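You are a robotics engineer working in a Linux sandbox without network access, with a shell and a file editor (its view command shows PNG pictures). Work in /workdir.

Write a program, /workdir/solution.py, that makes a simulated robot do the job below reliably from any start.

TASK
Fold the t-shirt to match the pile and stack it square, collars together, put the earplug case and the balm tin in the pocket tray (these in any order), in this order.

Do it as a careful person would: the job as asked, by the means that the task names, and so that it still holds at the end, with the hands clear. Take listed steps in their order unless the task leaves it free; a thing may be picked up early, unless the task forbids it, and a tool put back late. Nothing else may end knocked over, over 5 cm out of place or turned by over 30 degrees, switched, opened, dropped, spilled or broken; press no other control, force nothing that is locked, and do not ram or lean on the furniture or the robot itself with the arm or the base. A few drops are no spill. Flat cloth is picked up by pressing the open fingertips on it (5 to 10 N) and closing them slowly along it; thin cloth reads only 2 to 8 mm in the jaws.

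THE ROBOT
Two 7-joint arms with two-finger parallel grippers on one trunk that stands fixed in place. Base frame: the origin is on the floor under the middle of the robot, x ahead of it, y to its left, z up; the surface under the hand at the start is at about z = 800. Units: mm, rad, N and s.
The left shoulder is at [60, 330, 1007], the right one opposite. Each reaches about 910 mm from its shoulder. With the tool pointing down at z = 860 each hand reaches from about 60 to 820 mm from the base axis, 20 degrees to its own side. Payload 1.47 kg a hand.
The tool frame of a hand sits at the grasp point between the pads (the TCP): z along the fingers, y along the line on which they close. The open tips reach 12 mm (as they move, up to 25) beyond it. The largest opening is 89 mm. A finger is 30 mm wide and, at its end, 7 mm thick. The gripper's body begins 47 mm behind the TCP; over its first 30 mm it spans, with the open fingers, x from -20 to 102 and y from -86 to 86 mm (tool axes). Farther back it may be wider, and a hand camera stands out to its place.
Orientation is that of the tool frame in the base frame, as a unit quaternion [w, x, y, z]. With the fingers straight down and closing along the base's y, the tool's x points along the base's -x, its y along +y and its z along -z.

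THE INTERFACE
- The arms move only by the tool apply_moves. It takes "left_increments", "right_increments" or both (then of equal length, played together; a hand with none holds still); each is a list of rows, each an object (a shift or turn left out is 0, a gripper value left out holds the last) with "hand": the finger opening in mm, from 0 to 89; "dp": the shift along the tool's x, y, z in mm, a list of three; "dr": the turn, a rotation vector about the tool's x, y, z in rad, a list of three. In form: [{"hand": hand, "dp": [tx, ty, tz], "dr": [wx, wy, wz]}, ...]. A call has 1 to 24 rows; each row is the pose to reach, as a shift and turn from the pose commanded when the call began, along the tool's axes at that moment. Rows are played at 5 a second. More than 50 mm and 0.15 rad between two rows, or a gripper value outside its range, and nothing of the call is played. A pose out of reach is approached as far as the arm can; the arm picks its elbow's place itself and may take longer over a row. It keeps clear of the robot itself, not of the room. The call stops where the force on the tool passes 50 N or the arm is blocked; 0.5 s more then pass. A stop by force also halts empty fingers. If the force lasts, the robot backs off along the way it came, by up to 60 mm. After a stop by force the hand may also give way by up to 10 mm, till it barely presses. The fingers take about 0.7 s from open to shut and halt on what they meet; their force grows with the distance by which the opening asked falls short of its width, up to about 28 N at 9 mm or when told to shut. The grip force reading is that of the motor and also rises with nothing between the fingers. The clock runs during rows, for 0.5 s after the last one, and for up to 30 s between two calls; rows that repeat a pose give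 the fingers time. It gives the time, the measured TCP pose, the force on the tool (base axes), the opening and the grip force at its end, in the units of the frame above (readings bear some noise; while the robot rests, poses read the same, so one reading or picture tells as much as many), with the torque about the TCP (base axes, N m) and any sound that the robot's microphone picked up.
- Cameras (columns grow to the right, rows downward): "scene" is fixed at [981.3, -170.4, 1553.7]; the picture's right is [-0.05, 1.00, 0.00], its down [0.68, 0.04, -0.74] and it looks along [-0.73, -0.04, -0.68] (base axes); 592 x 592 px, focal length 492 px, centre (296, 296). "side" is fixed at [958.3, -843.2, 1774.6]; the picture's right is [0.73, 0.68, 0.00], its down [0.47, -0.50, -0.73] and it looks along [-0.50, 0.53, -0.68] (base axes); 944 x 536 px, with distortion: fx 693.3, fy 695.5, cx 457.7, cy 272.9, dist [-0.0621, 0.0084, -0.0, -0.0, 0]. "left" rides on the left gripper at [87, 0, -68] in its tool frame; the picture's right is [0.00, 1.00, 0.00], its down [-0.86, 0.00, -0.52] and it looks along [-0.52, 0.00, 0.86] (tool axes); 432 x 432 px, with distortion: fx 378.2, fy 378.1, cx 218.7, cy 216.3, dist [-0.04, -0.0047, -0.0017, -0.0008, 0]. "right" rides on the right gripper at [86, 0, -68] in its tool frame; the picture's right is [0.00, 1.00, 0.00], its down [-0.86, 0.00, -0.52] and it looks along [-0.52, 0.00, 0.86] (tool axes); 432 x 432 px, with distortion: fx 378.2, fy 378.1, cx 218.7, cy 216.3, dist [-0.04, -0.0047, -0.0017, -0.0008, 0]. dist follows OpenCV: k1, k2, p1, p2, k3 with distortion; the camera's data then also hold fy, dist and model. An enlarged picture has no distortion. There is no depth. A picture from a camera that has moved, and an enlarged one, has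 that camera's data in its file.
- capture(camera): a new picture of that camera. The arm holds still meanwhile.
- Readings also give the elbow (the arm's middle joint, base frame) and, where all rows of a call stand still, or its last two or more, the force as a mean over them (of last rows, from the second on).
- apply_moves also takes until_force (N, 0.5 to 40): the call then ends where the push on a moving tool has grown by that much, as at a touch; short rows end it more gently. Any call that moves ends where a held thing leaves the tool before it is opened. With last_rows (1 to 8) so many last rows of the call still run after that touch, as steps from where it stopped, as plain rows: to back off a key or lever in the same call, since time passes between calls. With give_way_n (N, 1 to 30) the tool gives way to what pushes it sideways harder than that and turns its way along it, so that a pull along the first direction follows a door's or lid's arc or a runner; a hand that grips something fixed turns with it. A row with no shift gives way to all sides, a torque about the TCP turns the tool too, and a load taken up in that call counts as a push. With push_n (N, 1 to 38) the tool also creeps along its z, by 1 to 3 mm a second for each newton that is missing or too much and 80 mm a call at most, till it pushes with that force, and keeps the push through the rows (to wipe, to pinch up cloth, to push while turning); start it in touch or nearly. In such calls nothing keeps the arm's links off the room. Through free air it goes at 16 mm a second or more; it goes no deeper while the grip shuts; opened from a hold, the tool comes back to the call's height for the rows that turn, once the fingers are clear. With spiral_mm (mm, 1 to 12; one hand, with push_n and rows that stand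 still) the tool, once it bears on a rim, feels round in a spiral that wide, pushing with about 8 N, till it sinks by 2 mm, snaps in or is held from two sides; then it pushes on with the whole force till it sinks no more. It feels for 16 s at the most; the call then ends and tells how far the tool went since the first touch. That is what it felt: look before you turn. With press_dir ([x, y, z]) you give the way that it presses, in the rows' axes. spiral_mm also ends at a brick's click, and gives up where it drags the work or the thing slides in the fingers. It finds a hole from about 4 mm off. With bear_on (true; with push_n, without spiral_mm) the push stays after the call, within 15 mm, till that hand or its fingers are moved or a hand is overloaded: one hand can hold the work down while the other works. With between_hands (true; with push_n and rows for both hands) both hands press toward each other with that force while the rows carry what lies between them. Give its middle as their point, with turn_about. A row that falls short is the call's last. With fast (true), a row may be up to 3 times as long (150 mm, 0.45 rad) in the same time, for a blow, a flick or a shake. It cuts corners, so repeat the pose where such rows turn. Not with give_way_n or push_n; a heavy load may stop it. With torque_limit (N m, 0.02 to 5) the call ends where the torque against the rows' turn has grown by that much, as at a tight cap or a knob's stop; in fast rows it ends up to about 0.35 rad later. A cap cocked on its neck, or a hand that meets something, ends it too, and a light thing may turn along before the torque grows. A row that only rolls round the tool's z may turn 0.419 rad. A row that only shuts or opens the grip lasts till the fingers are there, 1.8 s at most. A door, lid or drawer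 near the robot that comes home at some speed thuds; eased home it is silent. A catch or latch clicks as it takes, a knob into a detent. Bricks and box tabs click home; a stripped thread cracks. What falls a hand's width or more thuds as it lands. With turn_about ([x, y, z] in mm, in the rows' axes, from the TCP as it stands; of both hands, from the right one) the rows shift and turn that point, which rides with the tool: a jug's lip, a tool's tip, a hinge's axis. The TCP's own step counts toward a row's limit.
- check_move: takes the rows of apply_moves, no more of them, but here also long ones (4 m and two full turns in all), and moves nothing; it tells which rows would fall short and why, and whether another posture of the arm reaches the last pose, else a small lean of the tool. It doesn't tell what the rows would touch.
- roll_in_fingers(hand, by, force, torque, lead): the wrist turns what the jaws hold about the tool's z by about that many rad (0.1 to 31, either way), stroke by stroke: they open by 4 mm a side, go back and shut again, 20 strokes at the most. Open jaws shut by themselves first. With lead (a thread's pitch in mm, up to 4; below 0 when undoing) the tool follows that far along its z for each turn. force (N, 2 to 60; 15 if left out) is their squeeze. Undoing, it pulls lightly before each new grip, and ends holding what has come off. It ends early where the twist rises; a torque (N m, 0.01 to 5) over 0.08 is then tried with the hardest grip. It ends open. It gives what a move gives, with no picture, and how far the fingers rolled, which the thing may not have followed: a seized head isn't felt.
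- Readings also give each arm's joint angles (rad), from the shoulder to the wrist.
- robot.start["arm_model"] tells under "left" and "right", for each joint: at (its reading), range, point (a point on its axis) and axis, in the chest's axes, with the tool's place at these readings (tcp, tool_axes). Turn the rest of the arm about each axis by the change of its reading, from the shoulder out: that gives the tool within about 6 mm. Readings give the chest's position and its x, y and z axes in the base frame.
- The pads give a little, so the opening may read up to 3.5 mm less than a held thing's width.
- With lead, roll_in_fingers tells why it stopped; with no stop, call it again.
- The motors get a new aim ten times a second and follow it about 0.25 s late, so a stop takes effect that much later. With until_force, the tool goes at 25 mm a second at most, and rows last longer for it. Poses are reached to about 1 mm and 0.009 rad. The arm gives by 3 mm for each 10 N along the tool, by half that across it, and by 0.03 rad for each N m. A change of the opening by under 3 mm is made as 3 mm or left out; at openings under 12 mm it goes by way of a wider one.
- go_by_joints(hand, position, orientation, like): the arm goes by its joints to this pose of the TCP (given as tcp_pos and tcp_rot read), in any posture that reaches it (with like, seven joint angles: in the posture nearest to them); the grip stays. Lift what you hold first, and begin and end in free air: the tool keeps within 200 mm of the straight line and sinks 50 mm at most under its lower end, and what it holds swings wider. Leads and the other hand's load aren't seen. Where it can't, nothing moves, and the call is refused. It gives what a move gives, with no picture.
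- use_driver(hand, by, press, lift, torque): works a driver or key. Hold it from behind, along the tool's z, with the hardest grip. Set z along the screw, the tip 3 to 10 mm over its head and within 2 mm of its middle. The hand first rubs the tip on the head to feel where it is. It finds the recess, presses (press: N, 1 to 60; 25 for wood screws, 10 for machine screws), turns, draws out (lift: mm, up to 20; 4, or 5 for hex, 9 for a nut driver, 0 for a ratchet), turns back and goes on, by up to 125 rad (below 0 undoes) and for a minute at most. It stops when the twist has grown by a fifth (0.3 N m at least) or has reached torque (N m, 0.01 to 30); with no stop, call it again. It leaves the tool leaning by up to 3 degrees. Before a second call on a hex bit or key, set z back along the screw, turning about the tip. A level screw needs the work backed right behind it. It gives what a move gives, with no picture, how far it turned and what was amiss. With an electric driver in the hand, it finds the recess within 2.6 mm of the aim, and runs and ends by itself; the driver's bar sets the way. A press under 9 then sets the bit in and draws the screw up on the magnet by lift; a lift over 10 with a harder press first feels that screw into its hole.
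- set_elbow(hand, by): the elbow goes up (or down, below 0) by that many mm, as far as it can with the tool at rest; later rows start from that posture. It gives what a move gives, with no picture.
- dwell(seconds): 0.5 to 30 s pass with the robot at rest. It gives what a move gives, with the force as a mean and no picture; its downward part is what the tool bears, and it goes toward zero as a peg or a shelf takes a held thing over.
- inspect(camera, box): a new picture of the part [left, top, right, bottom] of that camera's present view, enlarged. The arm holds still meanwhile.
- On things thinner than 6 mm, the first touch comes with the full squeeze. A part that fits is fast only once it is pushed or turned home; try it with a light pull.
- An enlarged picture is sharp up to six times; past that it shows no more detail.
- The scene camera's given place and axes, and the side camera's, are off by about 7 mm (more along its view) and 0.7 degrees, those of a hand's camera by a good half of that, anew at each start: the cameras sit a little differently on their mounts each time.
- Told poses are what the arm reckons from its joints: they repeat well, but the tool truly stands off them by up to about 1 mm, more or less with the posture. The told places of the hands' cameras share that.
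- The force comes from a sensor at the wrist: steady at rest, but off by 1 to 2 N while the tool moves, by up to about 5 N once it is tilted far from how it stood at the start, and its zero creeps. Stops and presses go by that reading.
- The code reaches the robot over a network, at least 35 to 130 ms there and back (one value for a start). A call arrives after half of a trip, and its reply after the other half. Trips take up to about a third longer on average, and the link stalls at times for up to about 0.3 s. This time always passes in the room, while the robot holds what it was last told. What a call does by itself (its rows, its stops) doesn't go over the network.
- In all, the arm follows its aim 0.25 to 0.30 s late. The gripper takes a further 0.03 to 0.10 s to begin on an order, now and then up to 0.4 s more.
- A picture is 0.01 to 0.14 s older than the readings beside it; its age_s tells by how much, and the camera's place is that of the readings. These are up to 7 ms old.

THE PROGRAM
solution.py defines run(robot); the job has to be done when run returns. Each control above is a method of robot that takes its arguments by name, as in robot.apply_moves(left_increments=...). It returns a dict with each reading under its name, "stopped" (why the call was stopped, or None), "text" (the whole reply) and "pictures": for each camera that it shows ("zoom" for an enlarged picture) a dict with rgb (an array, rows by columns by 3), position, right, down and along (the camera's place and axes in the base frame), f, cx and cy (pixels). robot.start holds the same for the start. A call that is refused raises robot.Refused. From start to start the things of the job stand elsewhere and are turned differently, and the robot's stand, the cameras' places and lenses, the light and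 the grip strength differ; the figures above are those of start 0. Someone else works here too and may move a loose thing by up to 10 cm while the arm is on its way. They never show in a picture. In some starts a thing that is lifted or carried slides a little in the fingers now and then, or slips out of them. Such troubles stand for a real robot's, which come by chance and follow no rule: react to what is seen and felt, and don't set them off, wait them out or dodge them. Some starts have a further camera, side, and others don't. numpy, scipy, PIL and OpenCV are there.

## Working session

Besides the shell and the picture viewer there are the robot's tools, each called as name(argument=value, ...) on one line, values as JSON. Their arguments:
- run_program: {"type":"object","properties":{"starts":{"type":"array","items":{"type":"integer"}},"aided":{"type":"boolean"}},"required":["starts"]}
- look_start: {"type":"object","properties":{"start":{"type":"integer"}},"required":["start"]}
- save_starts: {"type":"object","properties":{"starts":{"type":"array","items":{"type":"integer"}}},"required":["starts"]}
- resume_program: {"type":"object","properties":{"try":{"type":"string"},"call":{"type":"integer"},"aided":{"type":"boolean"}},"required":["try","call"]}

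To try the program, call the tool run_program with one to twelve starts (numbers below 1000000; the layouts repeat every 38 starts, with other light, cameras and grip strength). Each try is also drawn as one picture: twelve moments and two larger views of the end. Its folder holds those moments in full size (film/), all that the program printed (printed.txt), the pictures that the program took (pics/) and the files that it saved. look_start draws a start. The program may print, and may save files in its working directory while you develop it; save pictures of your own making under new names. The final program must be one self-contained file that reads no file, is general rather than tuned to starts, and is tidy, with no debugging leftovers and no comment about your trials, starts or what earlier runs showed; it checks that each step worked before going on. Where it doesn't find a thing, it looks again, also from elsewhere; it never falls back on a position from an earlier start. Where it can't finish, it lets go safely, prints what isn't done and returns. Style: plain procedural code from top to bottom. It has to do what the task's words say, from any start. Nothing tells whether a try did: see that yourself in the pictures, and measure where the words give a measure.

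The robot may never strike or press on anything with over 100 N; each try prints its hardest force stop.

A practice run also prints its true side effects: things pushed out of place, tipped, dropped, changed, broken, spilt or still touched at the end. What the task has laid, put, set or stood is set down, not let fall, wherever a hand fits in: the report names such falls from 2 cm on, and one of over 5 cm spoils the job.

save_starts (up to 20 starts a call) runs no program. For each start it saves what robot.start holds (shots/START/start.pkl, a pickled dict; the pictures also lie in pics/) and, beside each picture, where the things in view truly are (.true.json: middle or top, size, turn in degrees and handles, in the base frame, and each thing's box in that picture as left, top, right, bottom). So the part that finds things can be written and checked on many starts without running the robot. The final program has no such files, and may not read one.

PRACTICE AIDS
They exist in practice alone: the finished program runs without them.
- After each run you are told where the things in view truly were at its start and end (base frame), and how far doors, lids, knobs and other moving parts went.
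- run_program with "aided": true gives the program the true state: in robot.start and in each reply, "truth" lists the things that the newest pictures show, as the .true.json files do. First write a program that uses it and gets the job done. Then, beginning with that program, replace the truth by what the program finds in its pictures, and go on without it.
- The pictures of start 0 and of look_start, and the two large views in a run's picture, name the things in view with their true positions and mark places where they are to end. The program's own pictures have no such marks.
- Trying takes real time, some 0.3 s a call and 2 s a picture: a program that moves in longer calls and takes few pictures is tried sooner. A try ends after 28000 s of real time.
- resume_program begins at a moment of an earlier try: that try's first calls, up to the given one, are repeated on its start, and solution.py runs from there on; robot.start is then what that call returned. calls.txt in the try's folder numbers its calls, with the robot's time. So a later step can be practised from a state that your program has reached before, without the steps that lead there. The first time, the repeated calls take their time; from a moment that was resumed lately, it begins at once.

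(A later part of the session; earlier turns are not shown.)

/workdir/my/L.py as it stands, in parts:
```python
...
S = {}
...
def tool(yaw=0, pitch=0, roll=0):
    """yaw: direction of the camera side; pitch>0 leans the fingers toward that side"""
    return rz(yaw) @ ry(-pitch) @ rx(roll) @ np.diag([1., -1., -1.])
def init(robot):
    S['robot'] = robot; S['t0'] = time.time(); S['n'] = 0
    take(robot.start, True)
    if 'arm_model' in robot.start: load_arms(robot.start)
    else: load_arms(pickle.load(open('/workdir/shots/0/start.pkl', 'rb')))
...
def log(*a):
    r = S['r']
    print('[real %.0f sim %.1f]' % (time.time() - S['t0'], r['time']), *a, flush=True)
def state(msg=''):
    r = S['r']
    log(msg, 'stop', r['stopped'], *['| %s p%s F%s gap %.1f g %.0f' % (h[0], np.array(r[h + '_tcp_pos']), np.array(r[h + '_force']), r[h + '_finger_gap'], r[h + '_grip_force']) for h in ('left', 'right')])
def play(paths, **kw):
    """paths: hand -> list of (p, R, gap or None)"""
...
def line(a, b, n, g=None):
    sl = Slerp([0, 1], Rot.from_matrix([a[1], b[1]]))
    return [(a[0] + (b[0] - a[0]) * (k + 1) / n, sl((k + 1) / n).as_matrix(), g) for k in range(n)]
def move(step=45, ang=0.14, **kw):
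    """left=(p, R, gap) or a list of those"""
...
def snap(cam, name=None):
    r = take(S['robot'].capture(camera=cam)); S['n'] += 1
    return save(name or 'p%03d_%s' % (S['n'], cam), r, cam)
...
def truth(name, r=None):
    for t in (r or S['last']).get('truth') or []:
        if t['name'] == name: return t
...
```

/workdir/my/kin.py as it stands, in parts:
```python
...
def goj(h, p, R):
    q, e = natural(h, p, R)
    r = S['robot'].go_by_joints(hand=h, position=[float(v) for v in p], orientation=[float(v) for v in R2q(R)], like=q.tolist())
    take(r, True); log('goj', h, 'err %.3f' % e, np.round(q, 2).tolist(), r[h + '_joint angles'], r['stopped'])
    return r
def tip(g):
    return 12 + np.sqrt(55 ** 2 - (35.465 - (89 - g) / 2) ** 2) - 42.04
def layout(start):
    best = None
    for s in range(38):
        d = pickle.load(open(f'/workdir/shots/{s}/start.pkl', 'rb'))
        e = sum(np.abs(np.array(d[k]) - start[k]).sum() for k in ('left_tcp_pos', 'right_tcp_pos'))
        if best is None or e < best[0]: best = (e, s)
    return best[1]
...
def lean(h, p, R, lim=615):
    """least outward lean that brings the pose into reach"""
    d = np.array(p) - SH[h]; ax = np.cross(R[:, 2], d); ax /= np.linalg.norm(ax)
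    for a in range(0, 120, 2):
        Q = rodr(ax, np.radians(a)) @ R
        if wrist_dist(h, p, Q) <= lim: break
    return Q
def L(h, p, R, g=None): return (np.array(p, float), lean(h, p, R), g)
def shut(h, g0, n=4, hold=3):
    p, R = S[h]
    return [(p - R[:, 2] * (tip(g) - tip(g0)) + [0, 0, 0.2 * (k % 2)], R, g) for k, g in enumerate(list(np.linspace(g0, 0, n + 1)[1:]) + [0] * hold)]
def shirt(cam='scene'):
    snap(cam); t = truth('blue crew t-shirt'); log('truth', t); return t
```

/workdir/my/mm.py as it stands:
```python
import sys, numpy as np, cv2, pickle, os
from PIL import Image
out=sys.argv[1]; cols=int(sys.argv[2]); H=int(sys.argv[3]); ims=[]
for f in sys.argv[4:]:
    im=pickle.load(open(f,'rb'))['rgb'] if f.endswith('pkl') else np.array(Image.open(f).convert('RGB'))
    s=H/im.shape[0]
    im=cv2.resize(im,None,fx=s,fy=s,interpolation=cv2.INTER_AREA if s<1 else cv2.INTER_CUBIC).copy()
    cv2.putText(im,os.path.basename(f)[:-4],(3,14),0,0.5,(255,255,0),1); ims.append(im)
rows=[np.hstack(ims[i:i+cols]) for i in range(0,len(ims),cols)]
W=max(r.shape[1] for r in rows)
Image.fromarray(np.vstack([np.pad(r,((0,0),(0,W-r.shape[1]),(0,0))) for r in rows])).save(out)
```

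run_program(starts=[0,21,33], aided=true)

```text
start 0: the program ran to its end; ended at 33 s after 15 calls; force stops 0; side effects: none; picture: runs/007_start0/film.png
truly, at the start (base frame, mm): blue crew t-shirt middle [480.0, -499.0, 845.0], its own corners (two of the hem, then the upper outer ends) [[373.0, -510.0, 808.0], [492.0, -492.0, 801.0], [379.0, -567.0, 801.0], [406.0, -442.0, 801.0]], the middle of its top edge [609.0, -528.0, 803.0], 11% lying open; earplug case middle [461.0, 128.0, 810.0], turned -61.0 degrees; pocket tray top [355.0, 95.0, 804.0], turned -97.0 degrees; balm tin middle [456.0, 17.0, 810.0], turned -90.0 degrees; pocket tray middle [355.0, 95.0, 812.0], turned -97.0 degrees; drill driver chuck middle [737.0, -40.0, 1007.0], turned to -0.0 degrees (shut 0.0, open 360.0)
truly, at the end (base frame, mm): blue crew t-shirt middle [542.0, -279.0, 823.0], its own corners (two of the hem, then the upper outer ends) [[635.0, -242.0, 802.0], [564.0, -269.0, 814.0], [465.0, -276.0, 813.0], [636.0, -351.0, 856.0]], the middle of its top edge [343.0, -312.0, 809.0], 25% lying open; earplug case middle [461.0, 128.0, 810.0], turned -61.0 degrees; pocket tray top [355.0, 95.0, 804.0], turned -97.0 degrees; balm tin middle [456.0, 17.0, 810.0], turned -90.0 degrees; pocket tray middle [355.0, 95.0, 812.0], turned -97.0 degrees
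truly, parts that move: drill driver chuck turns from 0 (shut) to 360 (open) degrees: -0 at the start, -0 to -0 on the way, -0 at the end
layout 0 /workdir/runs/007_start0 Sat Dec 26 02:15:36 2026
[real 4 sim 2.6] goj left err 0.000 [-0.64, -0.12, -0.14, 2.35, 1.31, 2.14, -2.25] [-0.585, -0.117, -0.19, 2.349, 1.309, 2.133, -2.248] None
[real 9 sim 5.7] goj right err 0.000 [-0.18, -0.22, -0.21, 1.93, 0.02, 1.26, -0.39] [-0.176, -0.22, -0.215, 1.93, 0.021, 1.265, -0.393] None
[real 12 sim 8.1] above stop None | l p[ 400.2  330.1 1149.9] F[-0.5  0.3 -1.5] gap 88.8 g 0 | r p[ 594.6 -525.   960.7] F[0.1 0.1 0. ] gap 60.0 g 0
[real 32 sim 9.7] down stop None | l p[ 400.1  330.1 1149.9] F[-0.3  0.4 -1.5] gap 88.8 g 0 | r p[ 595.8 -526.   827.2] F[-0.7  1.4  7. ] gap 60.8 g 2
[real 135 sim 13.2] shut stop None | l p[ 399.9  330.3 1149.9] F[-0.4  0.5 -1.2] gap 88.8 g 0 | r p[ 597.4 -525.6  833.3] F[-0.5  1.6  9.5] gap 4.0 g 28
[real 190 sim 18.1] lift stop None | l p[ 400.2  330.1 1149.9] F[-0.5  0.7 -1.2] gap 88.8 g 0 | r p[ 560.7 -297.  1474.6] F[ 0.4  1.  -1.1] gap 3.6 g 28
[real 192 sim 18.1] truth {'name': 'blue crew t-shirt', 'centre': [580.0, -294.0, 1130.0], 'corners': [[712.0, -269.0, 802.0], [646.0, -190.0, 852.0], [466.0, -290.0, 1131.0], [579.0, -387.0, 1166.0]], 'top_z': 1466.0, 'own_corners': [[663.0, -218.0, 835.0], [542.0, -271.0, 846.0], [503.0, -308.0, 1179.0], [624.0, -332.0, 1076.0]], 'lies_open': 0.09, 'neck': [602.0, -314.0, 1402.0]}
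[real 244 sim 23.8] lay stop None | l p[ 400.2  330.2 1149.9] F[-0.4  0.4 -1.1] gap 88.8 g 0 | r p[ 302.9 -300.7  848.9] F[0.4 0.3 0.1] gap 3.6 g 27
[real 269 sim 27.6] open stop None | l p[ 400.1  330.  1149.9] F[-0.4  0.6 -1.3] gap 88.8 g 0 | r p[ 520.3 -300.1 1379.6] F[ 0.1  0.8 -0.3] gap 88.8 g 0
[real 270 sim 27.6] truth {'name': 'blue crew t-shirt', 'centre': [542.0, -279.0, 823.0], 'corners': [[734.0, -329.0, 836.0], [711.0, -181.0, 839.0], [269.0, -226.0, 809.0], [347.0, -361.0, 811.0]], 'top_z': 878.0, 'own_corners': [[635.0, -242.0, 802.0], [564.0, -269.0, 814.0], [465.0, -276.0, 813.0], [636.0, -351.0, 856.0]], 'lies_open': 0.25, 'neck': [343.0, -312.0, 809.0]}
[real 274 sim 30.3] dwell
[real 277 sim 32.9] dwell
Sat Dec 26 02:20:13 2026

start 21: the program ran to its end; ended at 19 s after 10 calls; force stops 0; side effects: none; picture: runs/007_start21/film.png
truly, at the start (base frame, mm): blue crew t-shirt middle [403.0, -479.0, 845.0], its own corners (two of the hem, then the upper outer ends) [[295.0, -484.0, 808.0], [414.0, -473.0, 801.0], [297.0, -539.0, 802.0], [332.0, -417.0, 801.0]], the middle of its top edge [529.0, -516.0, 803.0], 11% lying open; earplug case middle [479.0, 99.0, 810.0], turned -91.0 degrees; pocket tray top [349.0, 88.0, 804.0], turned -90.0 degrees; balm tin middle [468.0, 16.0, 810.0], turned -125.0 degrees; drill driver chuck middle [737.0, -40.0, 1007.0], turned to -0.0 degrees (shut 0.0, open 360.0); pocket tray middle [349.0, 88.0, 812.0], turned -90.0 degrees; drill driver trigger middle [832.0, -40.0, 959.0], slid to -0.0 (shut 0.0, open 8.0); folded crew t-shirt middle [500.0, -707.0, 829.0], turned -88.0 degrees; drill driver middle [845.0, -40.0, 944.0], turned 90.0 degrees; folded crew t-shirt middle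 [506.0, -713.0, 809.0], turned -91.0 degrees; drill driver battery release button middle [806.0, -40.0, 838.0], slid to -0.0 (shut 0.0, open 4.0)
truly, at the end (base frame, mm): blue crew t-shirt middle [403.0, -479.0, 845.0], its own corners (two of the hem, then the upper outer ends) [[295.0, -484.0, 808.0], [414.0, -473.0, 801.0], [297.0, -540.0, 802.0], [332.0, -417.0, 801.0]], the middle of its top edge [529.0, -516.0, 803.0], 11% lying open; earplug case middle [479.0, 99.0, 810.0], turned -91.0 degrees; pocket tray top [349.0, 88.0, 804.0], turned -90.0 degrees; balm tin middle [468.0, 16.0, 810.0], turned -125.0 degrees; folded crew t-shirt middle [488.0, -730.0, 829.0], turned -96.0 degrees; folded crew t-shirt middle [500.0, -731.0, 809.0], turned -94.0 degrees; pocket tray middle [349.0, 88.0, 812.0], turned -90.0 degrees
truly, parts that move: drill driver chuck turns from 0 (shut) to 360 (open) degrees: -0 at the start, -0 to -0 on the way, -0 at the end; drill driver trigger slides from 0 (shut) to 8 (open) mm: -0 at the start, -0 to -0 on the way, -0 at the end; drill driver battery release button slides from 0 (shut) to 4 (open) mm: -0 at the start, -0 to -0 on the way, -0 at the end; fluted dowel slides from 0 (shut) to 25 (open) mm: 0 at the start, 0 to 0 on the way, 0 at the end; arbor press ram slides from 0 (shut) to 40 (open) mm: -0 at the start, -0 to -0 on the way, -0 at the end
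layout 21 /workdir/runs/007_start21 Sat Dec 26 02:15:37 2026
[real 4 sim 2.4] goj left err 0.000 [-0.64, -0.12, -0.14, 2.35, 1.31, 2.14, -2.25] [-0.531, -0.122, -0.241, 2.351, 1.304, 2.124, -2.244] None
[real 8 sim 6.5] goj right err 0.000 [-0.18, -0.22, -0.21, 1.93, 0.02, 1.26, -0.39] [-0.204, -0.216, -0.19, 1.929, 0.028, 1.269, -0.398] None
[real 13 sim 9.0] above stop None | l p[ 399.8  329.6 1149.9] F[-0.5 -3.2  2.7] gap 88.7 g 0 | r p[ 637.  -530.9  901.6] F[ 0.3 -0.3  0.6] gap 0.0 g 23
[real 14 sim 10.2] down stop None | l p[ 399.7  329.5 1150. ] F[-0.2 -3.2  2.7] gap 88.7 g 0 | r p[ 636.7 -531.5  833.8] F[ 0.  -0.1  0.1] gap 0.0 g 23
[real 16 sim 11.3] push stop None | l p[ 399.8  329.6 1149.9] F[-0.2 -3.2  2.6] gap 88.7 g 0 | r p[ 636.3 -545.3  833.8] F[0.3 0.4 0. ] gap 0.0 g 23
[real 36 sim 13.2] push stop None | l p[ 399.8  329.6 1149.9] F[-0.2 -3.2  2.6] gap 88.7 g 0 | r p[ 636.4 -559.1  833.3] F[0.3 1.1 0.6] gap 0.0 g 22
[real 57 sim 14.4] push stop None | l p[ 399.8  329.6 1149.9] F[-0.2 -3.2  2.6] gap 88.7 g 0 | r p[ 637.1 -573.6  832.9] F[0.8 1.7 0.8] gap 0.0 g 23
[real 85 sim 15.5] push stop None | l p[ 399.8  329.7 1149.9] F[-0.4 -3.2  2.7] gap 88.7 g 0 | r p[ 637.  -586.9  832.7] F[0.8 1.1 1.2] gap 0.0 g 23
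[real 90 sim 19.3] up stop None | l p[ 399.7  330.  1149.9] F[-0.5 -3.1  2.7] gap 88.7 g 0 | r p[ 481.3 -719.2 1200. ] F[-0.1  0.3  0.4] gap 88.7 g 0
[{'name': 'folded crew t-shirt', 'centre': [488.0, -730.0, 829.0], 'size': [286.0, 372.0, 20.0], 'yaw': -96.0, 'tilt': 0, 'foot_top_z': [820.0, 839.0]}, {'name': 'folded crew t-shirt', 'centre': [500.0, -731.0, 809.0], 'size': [286.0, 372.0, 20.0], 'yaw': -94.0, 'tilt': 0, 'foot_top_z': [796.0, 822.0]}]
Sat Dec 26 02:17:08 2026

start 33: the program ran to its end; ended at 39 s after 17 calls; force stops 0; side effects: crew tee is still touched; picture: runs/007_start33/film.png
truly, at the start (base frame, mm): blue crew t-shirt middle [494.0, -478.0, 845.0], its own corners (two of the hem, then the upper outer ends) [[386.0, -481.0, 808.0], [505.0, -472.0, 801.0], [387.0, -538.0, 801.0], [424.0, -415.0, 801.0]], the middle of its top edge [619.0, -517.0, 803.0], 11% lying open; earplug case middle [548.0, 95.0, 810.0], turned -83.0 degrees; pocket tray top [387.0, 115.0, 804.0], turned -91.0 degrees; balm tin middle [524.0, -6.0, 810.0], turned -124.0 degrees; pocket tray middle [387.0, 115.0, 812.0], turned -91.0 degrees; drill driver chuck middle [787.0, -40.0, 1007.0], turned to -0.0 degrees (shut 0.0, open 360.0)
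truly, at the end (base frame, mm): blue crew t-shirt middle [459.0, -139.0, 1174.0], its own corners (two of the hem, then the upper outer ends) [[506.0, -61.0, 1216.0], [451.0, -96.0, 1536.0], [474.0, -84.0, 1061.0], [494.0, -181.0, 867.0]], the middle of its top edge [430.0, -75.0, 916.0], 8% lying open; earplug case middle [548.0, 95.0, 810.0], turned -83.0 degrees; pocket tray top [387.0, 115.0, 804.0], turned -91.0 degrees; balm tin middle [524.0, -6.0, 810.0], turned -124.0 degrees
truly, parts that move: drill driver chuck turns from 0 (shut) to 360 (open) degrees: -0 at the start, -0 to -0 on the way, -0 at the end
90.7] F[ 0.1 -0.3  1.1] gap 60.0 g 0
[real 175 sim 17.2] shut stop None | l p[ 400.   330.3 1150.1] F[-0.2 -2.3  3.1] gap 88.8 g 0 | r p[ 493.6 -478.4  894.1] F[ 0.1 -0.2  0.7] gap 7.6 g 10
[real 238 sim 23.9] lift stop None | l p[ 400.   330.2 1150.2] F[ 0.  -2.4  3. ] gap 88.8 g 0 | r p[ 400.7 -199.3 1300.1] F[ 0.   0.  -1.4] gap 7.1 g 9
[real 240 sim 23.9] truth {'name': 'blue crew t-shirt', 'centre': [393.0, -208.0, 1080.0], 'corners': [[489.0, -162.0, 1018.0], [425.0, -93.0, 995.0], [292.0, -184.0, 1012.0], [391.0, -336.0, 955.0]], 'top_z': 1302.0, 'own_corners': [[447.0, -168.0, 993.0], [410.0, -121.0, 972.0], [316.0, -197.0, 883.0], [448.0, -228.0, 900.0]], 'lies_open': 0.08, 'neck': [325.0, -252.0, 948.0]}
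[real 260 sim 26.4] pre stop None | l p[ 397.4  -39.2 1003.5] F[-0.2 -1.7  2. ] gap 80.0 g 0 | r p[ 401.4 -199.1 1299.9] F[ 0.   0.  -1.3] gap 7.1 g 10
[real 261 sim 26.4] truth {'name': 'blue crew t-shirt', 'centre': [396.0, -208.0, 1079.0], 'corners': [[497.0, -172.0, 1012.0], [433.0, -94.0, 995.0], [298.0, -177.0, 1012.0], [406.0, -339.0, 943.0]], 'top_z': 1301.0, 'own_corners': [[451.0, -169.0, 994.0], [418.0, -123.0, 972.0], [321.0, -192.0, 882.0], [456.0, -233.0, 900.0]], 'lies_open': 0.09, 'neck': [326.0, -248.0, 947.0]}
[real 269 sim 27.6] in stop None | l p[ 421.2 -128.8  984.7] F[ 0.1 -1.9  2.4] gap 80.0 g 0 | r p[ 401.4 -199.2 1299.9] F[-0.1  0.  -1.3] gap 7.1 g 10
[real 271 sim 27.6] truth {'name': 'blue crew t-shirt', 'centre': [396.0, -209.0, 1079.0], 'corners': [[497.0, -173.0, 1012.0], [433.0, -94.0, 995.0], [299.0, -178.0, 1011.0], [387.0, -338.0, 956.0]], 'top_z': 1301.0, 'own_corners': [[452.0, -171.0, 994.0], [418.0, -124.0, 972.0], [321.0, -194.0, 882.0], [456.0, -235.0, 900.0]], 'lies_open': 0.09, 'neck': [326.0, -249.0, 947.0]}
[real 314 sim 34.8] shut stop None | l p[ 420.1 -120.4  986.5] F[ 0.  -1.6  2. ] gap 2.8 g 4 | r p[ 401.5 -199.3 1299.8] F[ 0.   0.3 -1.5] gap 7.1 g 10
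[real 356 sim 38.6] swap stop None | l p[ 451.7  -97.9 1551.8] F[-0.2 -1.2  1.5] gap 2.8 g 4 | r p[ 399.9 -449.4 1300.4] F[-0.2  0.2  0. ] gap 88.8 g 0
[real 357 sim 38.6] truth {'name': 'blue crew t-shirt', 'centre': [461.0, -134.0, 1174.0], 'corners': [[584.0, -98.0, 1203.0], [490.0, -53.0, 1080.0], [372.0, -189.0, 922.0], [398.0, -238.0, 893.0]], 'top_z': 1578.0, 'own_corners': [[508.0, -60.0, 1215.0], [451.0, -96.0, 1536.0], [480.0, -76.0, 1063.0], [494.0, -172.0, 866.0]], 'lies_open': 0.08, 'neck': [436.0, -63.0, 917.0]}
Sat Dec 26 02:21:36 2026
```

```bash
cd /workdir; R=runs/007_start0; python3 my/mm.py my/v.png 3 480 $R/p001* $R/p002* $R/p003* $R/p004* $R/p005* runs/007_start33/p002* runs/007_start33/p003* runs/007_start33/p004* runs/007_start33/p005*; cat $R/calls.txt
```

```text
1 2.6 s go_by_joints
2 5.7 s go_by_joints
3 8.1 s apply_moves
4 9.7 s apply_moves
5 13.2 s apply_moves
6 18.1 s apply_moves
7 18.1 s capture
8 18.2 s capture
9 18.3 s capture
10 23.8 s apply_moves
11 27.6 s apply_moves
12 27.6 s capture
13 27.7 s capture
14 30.3 s dwell
15 32.9 s dwell
```

View /workdir/my/v.png

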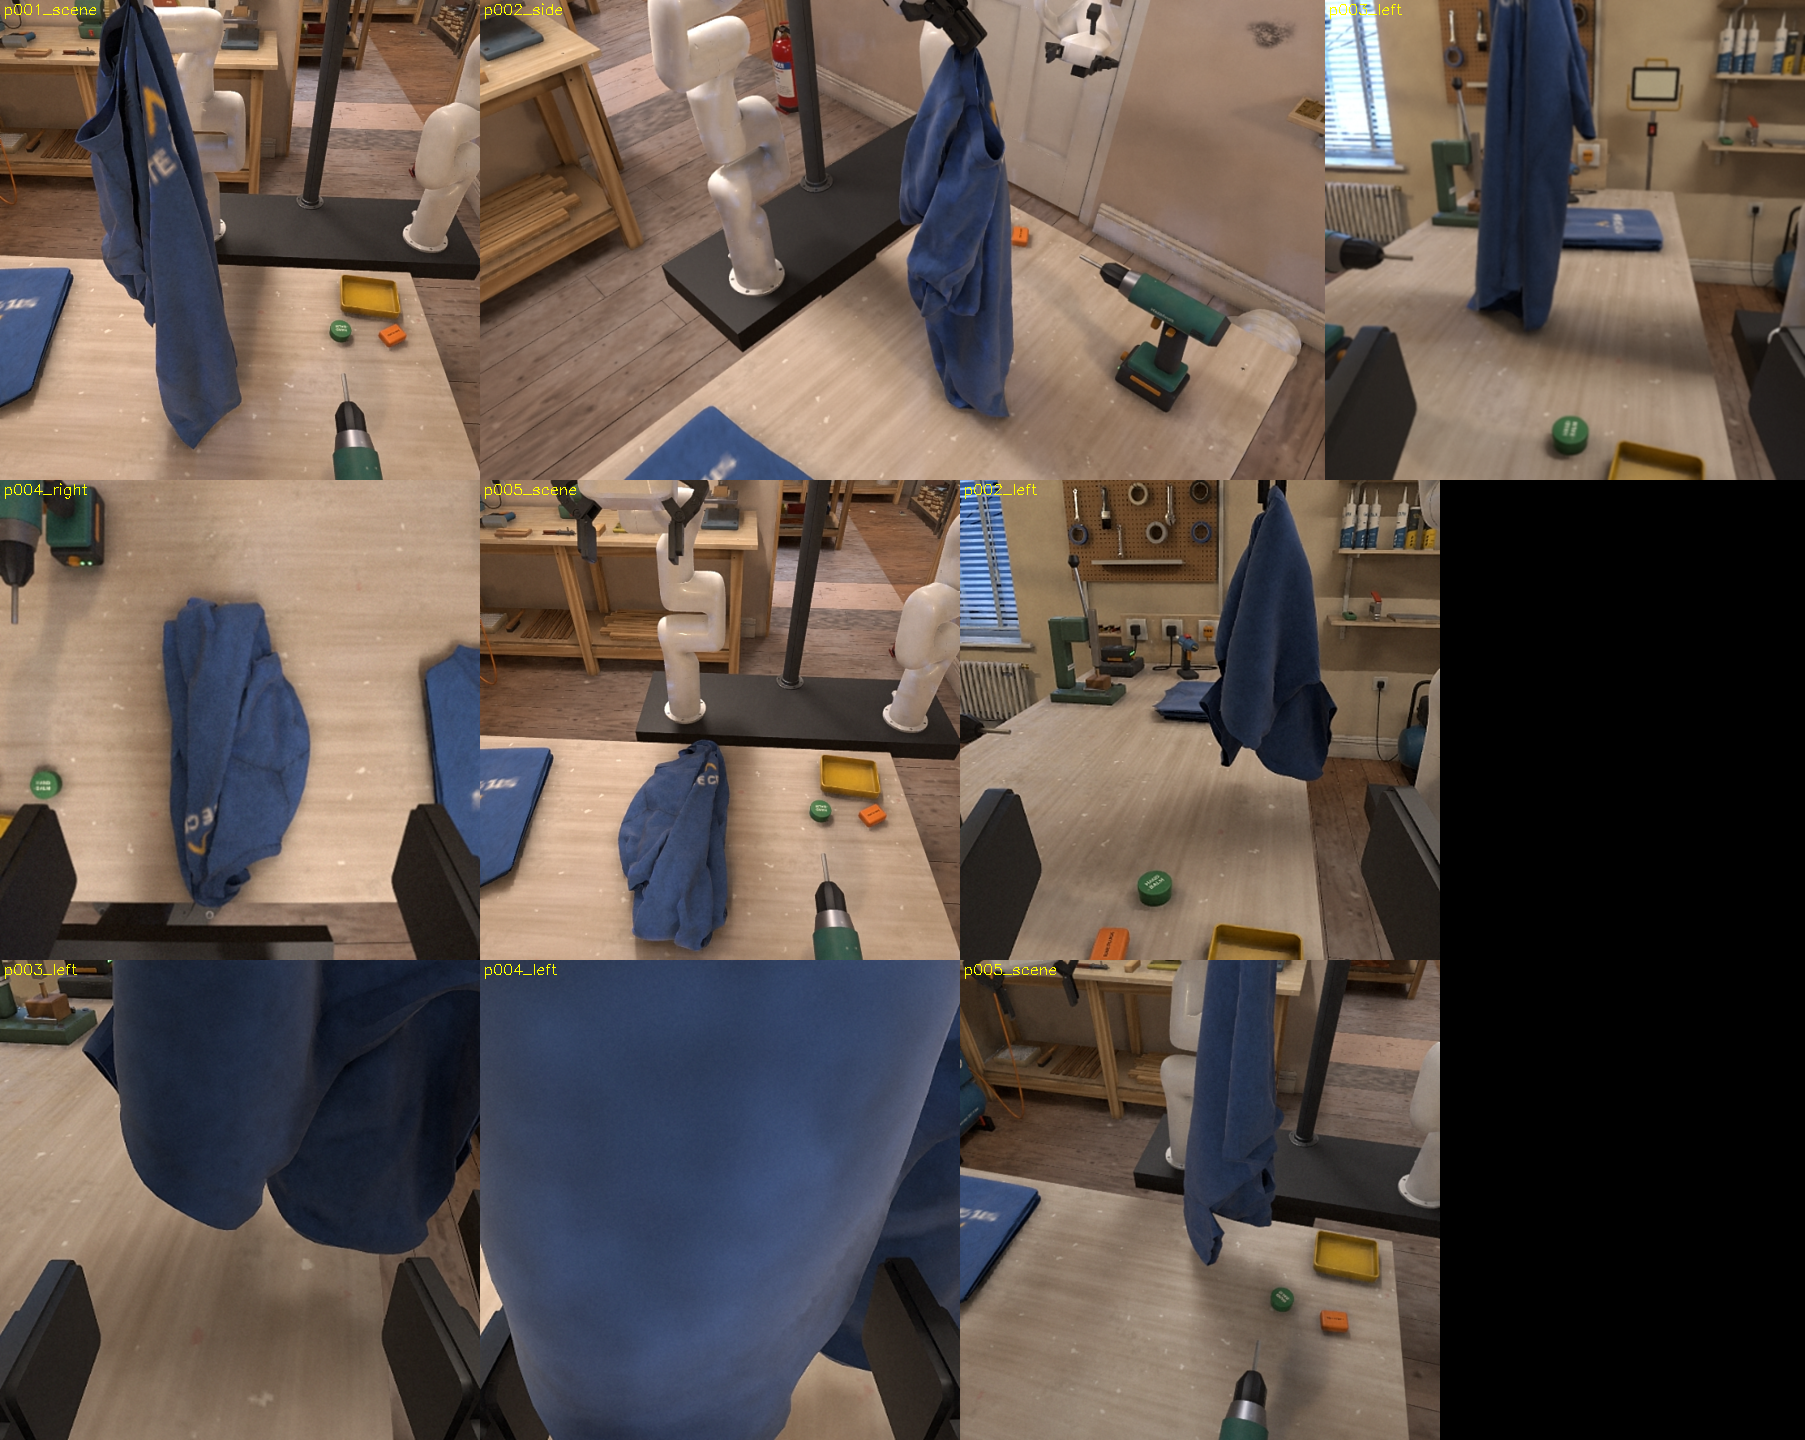

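```bash
cd /workdir && python3 - <<'EOF'
s=open('my/kin.py').read()
a=s.index('def shut('); b=s.index('def shirt(')
s=s[:a]+'''def shut(h, g0, n=4, hold=2, at=None):
    p, R = at or S[h]
    return [(p - R[:, 2] * (tip(g) - tip(g0)) + R[:, 0] * 0.6 * (1 - 2 * (k % 2)), R, g) for k, g in enumerate(list(np.linspace(g0, 0, n + 1)[1:]) + [0] * hold)]
def sm(msg, **kw):
    r = move(**kw); state(msg)
    for l in r['text'].split('\\n'):
        if 'reach' in l or 'sound' in l or 'left the' in l: print('   ', l)
    return r
DRILL = {0:(737,-40),1:(737,-90),2:(687,-40),3:(787,10),4:(787,-40),5:(787,10),6:(737,-140),7:(787,-90),8:(837,-190),9:(837,-40),10:(737,-190),11:(787,-190),12:(687,-40),13:(837,-190),14:(737,10),15:(837,-40),16:(787,-40),17:(737,-90),18:(787,-190),19:(787,-190),20:(737,-90),21:(737,-40),22:(837,-190),23:(687,-40),24:(787,-140),25:(787,-140),26:(787,-40),27:(687,10),28:(787,-140),29:(737,-140),30:(837,-90),31:(687,-40),32:(737,-140),33:(787,-40),34:(737,-140),35:(787,-40),36:(787,-140),37:(787,-190)}
'''+s[b:]
s=s.replace("snap(cam); t = truth('blue crew t-shirt'); log('truth', t); return t","""snap(cam); t = truth('blue crew t-shirt')
    for c in ('scene', 'side', 'left', 'right'):
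        if t is None: snap(c); t = truth('blue crew t-shirt')
    log('truth', {k: t[k] for k in ('centre', 'own_corners', 'neck', 'lies_open', 'top_z')}); return t""")
open('my/kin.py','w').write(s)
EOF
cat my/lib0.py my/kin.py > my/L.py
cat > my/e3.py <<'EOF'
def az(v): return np.degrees(np.arctan2(v[1], v[0]))
def air_grab(h, idx, yaw):
    t = shirt(h); c = np.array(t['own_corners'][idx]); R = tool(yaw, 75); z = R[:, 2]
    g = c + [0, 0, 15] + 5 * z
    sm('pre', **{h: (g - 90 * z, R, 89)}); t = shirt(h)
    g = np.array(t['own_corners'][idx]) + [0, 0, 15] + 3 * z
    play({h: line(S[h], (g, R), 3) + shut(h, 89, at=(g, R))}); state('shut')
def table_grab(h, p, yaw):
    R = lean(h, [p[0], p[1], 900], tool(yaw)); z = R[:, 2]
    g = np.array([p[0], p[1], 801.]) - z * tip(60) + [0, 0, 15 * abs(R[2, 0]) + 37 * abs(R[2, 1])]
    sm('down', **{h: [(g + [0, 0, 120], R, 60), (g, R, 60)]})
    play({h: shut(h, 60)}); state('shut')
def top_view(x, y):
    sm('view', right=L('right', [x, y, 1370], tool(0, 31), 89)); return shirt('right')
def lay_out(x0, yc, w):
    def pair(x, z, pitch): return dict(left=L('left', [x, yc + w, z], tool(-90, pitch)), right=L('right', [x, yc - w, z], tool(90, pitch)))
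    P = [pair(x0 - 60, 1340, 40), pair(x0 + 250, 1080, 30), pair(x0 + 450, 900, 20), pair(min(x0 + 570, 800), 850, 10)]
    sm('lay', left=[p['left'] for p in P], right=[p['right'] for p in P]); snap('scene')
    l, r = S['left'], S['right']
    sm('open', left=[(l[0] + [0, 0, 2], None, 50), (l[0] + [0, 0, 4], None, 60), (l[0] + [-20, 20, 60], None), L('left', [500, 200, 1100], tool(-60, 20), 89)],
       right=[(r[0] + [0, 0, 2], None, 50), (r[0] + [0, 0, 4], None, 60), (r[0] + [-20, -20, 60], None), L('right', [550, yc - 150, 1150], tool(45, 20), 89)])
    top_view(min(x0 + 280, 560), yc); snap('scene')
def spread(yc):
    sm('raise', left=L('left', [430, yc + 230, 1450], tool(-90, 50)), right=L('right', [430, yc - 230, 1450], tool(90, 50)))
    for w in (260, 280, 295, 310, 325):
        r = sm('w %d' % w, left=([430, yc + w, 1450], None), right=([430, yc - w, 1450], None))
        if r['right_force'][1] - r['left_force'][1] - F0[0] > 4: break
    shirt('scene'); snap('side')
    return w - 10
F0 = [0]
def run(robot):
    init(robot); k = layout(robot.start); print('layout', k, os.getcwd(), time.ctime())
    V = {2: 'a2', 27: 'a3', 12: 'b2', 31: 'b3', 0: 'c0', 21: 'c90', 14: 'c180', 17: 'd', 8: 'b2', 4: 'e'}[k]; print(V)
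    x0 = DRILL[k][0] - 480; yc = DRILL[k][1] - 250
    t = shirt(); c = np.array(t['centre'])
    goj('left', [400, 330, 1150], tool(-80, 100))
    goj('right', [480, -500, 1100], tool(0, 10))
    if V[0] == 'd':
        p = np.array(t['own_corners'][2]); table_grab('right', p + (c - p) * 0.1, -90)
        sm('lift', right=[(S['right'][0] + [0, 0, 150], None), L('right', [450, -330, 1540], tool(0))]); shirt('left'); snap('scene')
        sm('lay', right=[L('right', [x0 - 30, yc + 60, 1480], tool(20)), L('right', [x0 + 330, yc, 1100], tool(0)), L('right', [x0 + 600, yc, 860], tool(0))])
        sm('open', right=[(S['right'][0] + [0, 0, 2], None, 60), (S['right'][0] + [0, 0, 4], None, 60), (S['right'][0] + [0, 0, 80], None, 89)])
        top_view(x0 + 280, yc); return
    sm('above', right=([c[0], c[1], 1000], tool(-90), 60))
    g = np.array([c[0], c[1], 890.])
    play({'right': line(S['right'], (g, tool(-90)), 3) + shut('right', 60, at=(g, tool(-90)))}); state('shut')
    sm('lift', right=[([c[0], c[1], 1050], None), ([430, yc - 50, 1300], tool(-60))])
    t = shirt('left')
    if V[0] == 'e':
        for yw in (-20, 20, 60, 100, 140):
            sm('turn', right=(None, tool(yw))); shirt('left')
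        return
    if V[0] == 'c':
        yw = {'c0': -60, 'c90': 30, 'c180': 120}[V]
        sm('turn', right=([x0, yc, 1240], tool(yw))); shirt('left')
        sm('lay', right=[L('right', [x0 + 250, yc, 1000], tool(yw)), L('right', [x0 + 470, yc, 860], tool(yw))])
        sm('open', right=[(S['right'][0] + [0, 0, 2], None, 60), (S['right'][0] + [0, 0, 4], None, 60), (S['right'][0] + [0, 0, 120], None, 89)])
        top_view(x0 + 230, yc); return
    A = int(V[1]); B = 5 - A
    turn = (95 - az(np.array(t['own_corners'][A]) - t['centre']) + 60 + 60 - 60 + 180) % 360 - 180 - 60 - 60
    turn = (95 - az(np.array(t['own_corners'][A]) - t['centre']) - 60 + 170) % 360 - 170
    turn = np.clip(turn, -160, 160); print('turn to', turn)
    sm('turn', right=[([430, yc - 20, 1330], tool((turn - 60) / 2)), ([430, yc, 1350], tool(turn))])
    air_grab('left', A, -80)
    if V[0] == 'a':
        l = S['left'][0]
        sm('swap', left=[([l[0], l[1] + 80, 1200], None), ([430, yc + 230, 1400], tool(-80, 60)), L('left', [430, yc + 150, 1560], tool(-80, 60))],
           right=[(None, tool(turn / 2)), ([430, yc - 30, 1350], None, 89), ([430, yc - 350, 1250], tool(45, 45))])
        snap('scene'); sm('look', right=([400, yc - 350, 1100], tool(80, 90)))
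        air_grab('right', B, 80)
    else:
        l = S['left'][0]
        sm('layB', left=[([l[0], l[1] + 80, 1150], None), ([x0 + 160, yc + 90, 1300], tool(-80, 60)), ([x0 + 160, yc + 230, 1120], tool(-80, 50))],
           right=[(None, tool(turn / 2)), ([x0 + 220, yc - 200, 1240], tool(0)), ([x0 + 220, yc + 50, 940], tool(0))])
        r = S['right'][0]
        sm('open', right=[(r + [0, 0, 2], None, 60), (r + [0, 0, 4], None, 89), (r + [0, -60, 120], None), L('right', [x0 + 200, yc - 180, 1200], tool(0, 31))])
        t = shirt('right'); snap('scene'); p = np.array(t['own_corners'][B])
        u = np.array(t['neck']) - p; table_grab('right', p + 12 * u / np.linalg.norm(u), 90)
    r = S['r']; F0[0] = r['right_force'][1] - r['left_force'][1] if V[0] == 'a' else 0
    w = spread(yc)
    lay_out(x0, yc, w)
    print(time.ctime())
EOF
cat my/L.py my/e3.py > solution.py; python3 -c "import solution"
```

```text
(no output)
```

run_program(starts=[2,27,12,31,0,21,14,17,8,4], aided=true)

```text
start 2: the program ran to its end; ended at 59 s after 34 calls; force stops 2, the hardest at 50 N; side effects: drill driver was pushed out of place; picture: runs/008_start2/film.png
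truly, at the start (base frame, mm): blue crew t-shirt middle [347.0, -491.0, 845.0], its own corners (two of the hem, then the upper outer ends) [[240.0, -500.0, 808.0], [359.0, -485.0, 801.0], [244.0, -556.0, 802.0], [275.0, -432.0, 801.0]], the middle of its top edge [475.0, -524.0, 803.0], 11% lying open; earplug case middle [455.0, 133.0, 810.0], turned -73.0 degrees; pocket tray top [316.0, 116.0, 804.0], turned -84.0 degrees; balm tin middle [427.0, 25.0, 810.0], turned -95.0 degrees; pocket tray middle [316.0, 116.0, 812.0], turned -84.0 degrees; drill driver chuck middle [687.0, -40.0, 1007.0], turned to -0.0 degrees (shut 0.0, open 360.0)
truly, at the end (base frame, mm): blue crew t-shirt middle [446.0, 7.0, 827.0], its own corners (two of the hem, then the upper outer ends) [[399.0, -138.0, 805.0], [325.0, 0.0, 816.0], [793.0, 22.0, 801.0], [486.0, 43.0, 810.0]], the middle of its top edge [443.0, -78.0, 808.0], 21% lying open; earplug case middle [455.0, 133.0, 810.0], turned -73.0 degrees; pocket tray middle [315.0, 116.0, 812.0], turned -84.0 degrees; drill driver chuck middle [733.0, -33.0, 858.0], turned to 10.6 degrees (shut 0.0, open 360.0); drill driver direction switch middle [832.0, -35.0, 942.0], slid to 0.0 (shut 0.0, open 8.0); drill driver middle [847.0, -30.0, 911.0], turned 91.0 degrees
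truly, parts that move: drill driver chuck turns from 0 (shut) to 360 (open) degrees: -0 at the start, -0 to 13.4 on the way, 10.6 at the end; drill driver trigger slides from 0 (shut) to 8 (open) mm: -0 at the start, -0 to -0 on the way, -0 at the end; drill driver direction switch slides from 0 (shut) to 8 (open) mm: 0 at the start, 0 to 0 on the way, 0 at the end; drill driver battery release button slides from 0 (shut) to 4 (open) mm: -0 at the start, -0 to -0 on the way, -0 at the end
neck': [446.0, -135.0, 930.0], 'lies_open': 0.12, 'top_z': 1291.0}
[real 651 sim 34.6] shut stop stopped in row 4 (right hand): the force on the tool passed its limit at 50 N (the readings are from after the stop); the commanded pose is now the measured one | l p[ 438.9 -131.6 1264.3] F[ 0.8 -1.7 -0.8] gap 2.4 g 28 | r p[ 407.  -394.   834.2] F[0.3 0.  0. ] gap 80.4 g 0
[real 711 sim 38.9] raise stop None | l p[ 430.6  -60.2 1450. ] F[ 0.8 -1.9 -1.2] gap 2.4 g 28 | r p[ 429.7 -522.4 1448.8] F[ 0.6 -0.3 -0.5] gap 88.8 g 0
[real 723 sim 39.9] w 260 stop None | l p[ 430.2  -30.6 1450.4] F[ 1.  -2.1 -1.3] gap 2.4 g 28 | r p[ 429.5 -552.8 1449. ] F[ 0.4 -0.3 -0.3] gap 88.8 g 0
[real 733 sim 41.0] w 280 stop None | l p[ 430.5  -10.5 1449.8] F[ 0.9 -1.9 -1.3] gap 2.4 g 28 | r p[ 429.7 -572.8 1448.9] F[ 0.4 -0.2  0. ] gap 88.8 g 0
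[real 751 sim 43.7] w 295 stop None | l p[ 430.1    5.2 1450.3] F[ 0.6 -1.7 -1.2] gap 2.4 g 28 | r p[ 428.  -587.8 1448.3] F[ 0.7 -0.1 -0.4] gap 88.8 g 0
[real 758 sim 44.6] w 310 stop None | l p[ 430.4   19.3 1450.4] F[ 0.8 -1.9 -1.1] gap 2.4 g 28 | r p[ 428.1 -588.  1448.3] F[ 0.3 -0.4 -0.5] gap 88.8 g 0
    right hand out of reach, approached as far as the arm can: row 1 (row 1: the arm is stretched; short by 14.0 mm and 0.017 rad)
[real 767 sim 45.5] w 325 stop None | l p[ 430.5   35.2 1450.2] F[ 0.5 -2.1 -1.2] gap 2.4 g 28 | r p[ 428.5 -590.  1447.2] F[ 0.3  0.2 -0.4] gap 88.8 g 0
    right hand out of reach, approached as far as the arm can: row 1 (row 1: the arm is stretched; short by 25.0 mm and 0.0 rad)
[real 769 sim 45.5] truth {'centre': [416.0, 11.0, 1072.0], 'own_corners': [[392.0, -126.0, 803.0], [436.0, -2.0, 947.0], [431.0, 28.0, 1430.0], [482.0, 35.0, 808.0]], 'neck': [412.0, -55.0, 1117.0], 'lies_open': 0.07, 'top_z': 1477.0}
[real 853 sim 52.6] lay stop None | l p[776.3  23.1 851.3] F[-3. -1.  2.] gap 2.4 g 28 | r p[ 776.1 -603.1  849.5] F[ 0.3  0.4 -0.8] gap 88.8 g 0
[real 882 sim 56.8] open stop None | l p[ 501.4  199.4 1099.9] F[ 0.2 -0.8  0. ] gap 88.8 g 0 | r p[ 549.7 -440.  1149.2] F[ 0.5 -0.3 -0.2] gap 88.8 g 0
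[real 885 sim 59.0] view stop None | l p[ 501.3  199.6 1099.8] F[ 0.5 -0.6 -0.1] gap 88.8 g 0 | r p[ 486.9 -290.5 1370.6] F[-0.2  0.3 -0.3] gap 88.8 g 0
[real 887 sim 59.0] truth {'centre': [446.0, 7.0, 827.0], 'own_corners': [[399.0, -138.0, 805.0], [325.0, 0.0, 816.0], [793.0, 22.0, 801.0], [486.0, 43.0, 810.0]], 'neck': [443.0, -78.0, 808.0], 'lies_open': 0.21, 'top_z': 880.0}
Sat Dec 26 02:44:04 2026

start 27: the program crashed; ended at 27 s after 14 calls; force stops 0; side effects: crew tee is still touched; picture: runs/008_start27/film.png
truly, at the start (base frame, mm): blue crew t-shirt middle [343.0, -437.0, 845.0], its own corners (two of the hem, then the upper outer ends) [[236.0, -446.0, 808.0], [355.0, -430.0, 801.0], [241.0, -503.0, 801.0], [271.0, -378.0, 801.0]], the middle of its top edge [471.0, -468.0, 803.0], 11% lying open; earplug case middle [448.0, 159.0, 810.0], turned -70.0 degrees; pocket tray top [309.0, 125.0, 804.0], turned -76.0 degrees; balm tin middle [451.0, 77.0, 810.0], turned -78.0 degrees; pocket tray middle [309.0, 125.0, 812.0], turned -76.0 degrees; drill driver chuck middle [687.0, 10.0, 1007.0], turned to -0.0 degrees (shut 0.0, open 360.0); drill driver trigger middle [782.0, 10.0, 959.0], slid to -0.0 (shut 0.0, open 8.0); drill driver battery release button middle [756.0, 10.0, 838.0], slid to -0.0 (shut 0.0, open 4.0); drill driver middle [795.0, 10.0, 944.0], turned 90.0 degrees; drill driver direction switch middle [812.0, 6.0, 974.0], slid to 0.0 (shut 0.0, open 8.0)
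truly, at the end (base frame, mm): blue crew t-shirt middle [424.0, -174.0, 961.0], its own corners (two of the hem, then the upper outer ends) [[363.0, -158.0, 802.0], [418.0, -316.0, 802.0], [506.0, -217.0, 803.0], [414.0, -84.0, 1253.0]], the middle of its top edge [370.0, -67.0, 984.0], 12% lying open; earplug case middle [448.0, 159.0, 810.0], turned -70.0 degrees; pocket tray top [309.0, 125.0, 804.0], turned -76.0 degrees; balm tin middle [451.0, 77.0, 810.0], turned -78.0 degrees; drill driver chuck middle [687.0, 10.0, 1007.0], turned to -0.0 degrees (shut 0.0, open 360.0)
truly, parts that move: drill driver chuck turns from 0 (shut) to 360 (open) degrees: -0 at the start, -0 to -0 on the way, -0 at the end; drill driver trigger slides from 0 (shut) to 8 (open) mm: -0 at the start, -0 to -0 on the way, -0 at the end; drill driver battery release button slides from 0 (shut) to 4 (open) mm: -0 at the start, -0 to -0 on the way, -0 at the end; drill driver direction switch slides from 0 (shut) to 8 (open) mm: 0 at the start, 0 to 0 on the way, 0 at the end
.0], [504.0, -234.0, 886.0], [360.0, -269.0, 910.0]], 'neck': [461.0, -194.0, 956.0], 'lies_open': 0.1, 'top_z': 1301.0}
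turn to -145.83031548625797
[real 241 sim 16.8] turn stop None | l p[ 399.8  330.  1150.2] F[ 0.  -0.4 -0.3] gap 88.9 g 0 | r p[ 427.4 -251.5 1335.1] F[-0.1 -0.3 -1.3] gap 7.3 g 16
    right hand out of reach, approached as far as the arm can: row 9 (row 9: the arm is stretched; short by 4.0 mm and 0.052 rad)
[real 248 sim 16.8] truth {'centre': [436.0, -246.0, 1117.0], 'own_corners': [[366.0, -242.0, 1032.0], [374.0, -311.0, 999.0], [486.0, -295.0, 917.0], [400.0, -194.0, 944.0]], 'neck': [506.0, -246.0, 986.0], 'lies_open': 0.09, 'top_z': 1336.0}
[real 333 sim 20.6] pre stop None | l p[ 386.9 -113.4  981.9] F[ 0.  -0.6  0.1] gap 88.9 g 0 | r p[ 427.9 -251.3 1335.1] F[-0.1 -0.2 -1.3] gap 7.3 g 17
[real 337 sim 20.6] truth {'centre': [437.0, -243.0, 1117.0], 'own_corners': [[365.0, -242.0, 1033.0], [379.0, -315.0, 999.0], [491.0, -284.0, 916.0], [396.0, -192.0, 945.0]], 'neck': [506.0, -235.0, 985.0], 'lies_open': 0.09, 'top_z': 1336.0}
[real 425 sim 24.6] shut stop None | l p[ 395.4 -183.9  963.3] F[-0.5  0.2  0. ] gap 4.4 g 6 | r p[ 427.9 -251.2 1335.1] F[-0.4  0.  -1.5] gap 7.3 g 16
Traceback (most recent call last):
  File "solution.py", line 229, in run
    sm('swap', left=[([l[0], l[1] + 80, 1200], None), ([430, yc + 230, 1400], tool(-80, 60)), L('left', [430, yc + 150, 1560], tool(-80, 60))],
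    ~~^^^^^^^^^^^^^^^^^^^^^^^^^^^^^^^^^^^^^^^^^^^^^^^^^^^^^^^^^^^^^^^^^^^^^^^^^^^^^^^^^^^^^^^^^^^^^^^^^^^^^^^^^^^^^^^^^^^^^^^^^^^^^^^^^^^^^^^^^
  File "solution.py", line 153, in sm
    r = move(**kw); state(msg)
  File "solution.py", line 70, in move
    return play(paths, **kw)
  File "solution.py", line 49, in play
    r = S['robot'].apply_moves(**args, **kw)
Refused: row 1 steps farther than a row can; nothing moved

start 12: the program ran to its end; ended at 60 s after 33 calls; force stops 0; side effects: drill driver was pushed out of place; picture: runs/008_start12/film.png
truly, at the start (base frame, mm): blue crew t-shirt middle [437.0, -483.0, 845.0], its own corners (two of the hem, then the upper outer ends) [[329.0, -485.0, 808.0], [449.0, -477.0, 801.0], [330.0, -542.0, 801.0], [368.0, -419.0, 801.0]], the middle of its top edge [562.0, -523.0, 803.0], 12% lying open; earplug case middle [410.0, 123.0, 810.0], turned -98.0 degrees; pocket tray top [307.0, 100.0, 804.0], turned -95.0 degrees; balm tin middle [434.0, 30.0, 810.0], turned -96.0 degrees; pocket tray middle [307.0, 100.0, 812.0], turned -95.0 degrees; drill driver chuck middle [687.0, -40.0, 1007.0], turned to -0.0 degrees (shut 0.0, open 360.0)
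truly, at the end (base frame, mm): blue crew t-shirt middle [639.0, -307.0, 806.0], its own corners (two of the hem, then the upper outer ends) [[332.0, -565.0, 802.0], [319.0, -84.0, 802.0], [793.0, 36.0, 802.0], [783.0, -617.0, 812.0]], the middle of its top edge [628.0, -293.0, 807.0], 69% lying open; earplug case middle [410.0, 123.0, 810.0], turned -98.0 degrees; pocket tray top [307.0, 100.0, 804.0], turned -95.0 degrees; balm tin middle [434.0, 30.0, 810.0], turned -96.0 degrees; pocket tray middle [307.0, 100.0, 812.0], turned -95.0 degrees; drill driver chuck middle [781.0, -32.0, 858.0], turned to 14.1 degrees (shut 0.0, open 360.0)
truly, parts that move: drill driver chuck turns from 0 (shut) to 360 (open) degrees: -0 at the start, -0 to 16 on the way, 14.1 at the end; drill driver battery release button slides from 0 (shut) to 4 (open) mm: -0 at the start, -0 to -0 on the way, -0 at the end; drill driver trigger slides from 0 (shut) to 8 (open) mm: -0 at the start, -0 to -0 on the way, -0 at the end; drill driver direction switch slides from 0 (shut) to 8 (open) mm: 0 at the start, 0 to 0 on the way, 0 at the end
k': [437.0, -161.0, 805.0], 'lies_open': 0.2, 'top_z': 1156.0}
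[real 607 sim 35.3] down stop None | l p[ 365.8  -59.6 1121.1] F[-0.3  0.  -0.4] gap 2.3 g 28 | r p[ 385.  -483.2  823.1] F[-0.8  1.1  7.3] gap 60.5 g 1
[real 635 sim 37.1] shut stop None | l p[ 365.8  -59.6 1121.1] F[-0.4 -0.2 -0.4] gap 2.3 g 28 | r p[ 385.6 -483.4  827.5] F[0.7 1.3 7.1] gap 6.6 g 10
[real 681 sim 41.5] raise stop None | l p[ 429.4  -58.6 1451.5] F[-0.2 -0.5 -0.5] gap 2.3 g 28 | r p[ 431.5 -520.2 1448. ] F[ 0.  1. -1.] gap 6.2 g 9
[real 695 sim 43.2] w 260 stop None | l p[ 428.7  -28.7 1451.3] F[ 0.  -0.4 -0.3] gap 2.3 g 28 | r p[ 431.3 -550.5 1449.1] F[ 0.3  1.2 -1. ] gap 6.2 g 10
[real 706 sim 44.1] w 280 stop None | l p[ 428.6   -8.8 1451.2] F[ 0.3 -0.4 -0.7] gap 2.3 g 28 | r p[ 431.1 -570.1 1449.5] F[ 0.2  1.2 -1.1] gap 6.2 g 9
[real 718 sim 45.3] w 295 stop None | l p[ 428.3    6.1 1451.5] F[ 0.  -0.8 -0.5] gap 2.3 g 28 | r p[ 431.4 -583.5 1447.8] F[-0.1  1.2 -1. ] gap 6.2 g 9
[real 727 sim 46.1] w 310 stop None | l p[ 428.7   21.3 1450.7] F[ 0.5 -0.8 -0.5] gap 2.3 g 28 | r p[ 431.2 -583.8 1447.6] F[ 0.2  1.5 -1. ] gap 6.2 g 9
    right hand out of reach, approached as far as the arm can: row 1 (row 1: the arm is stretched; short by 16.0 mm and 0.0 rad)
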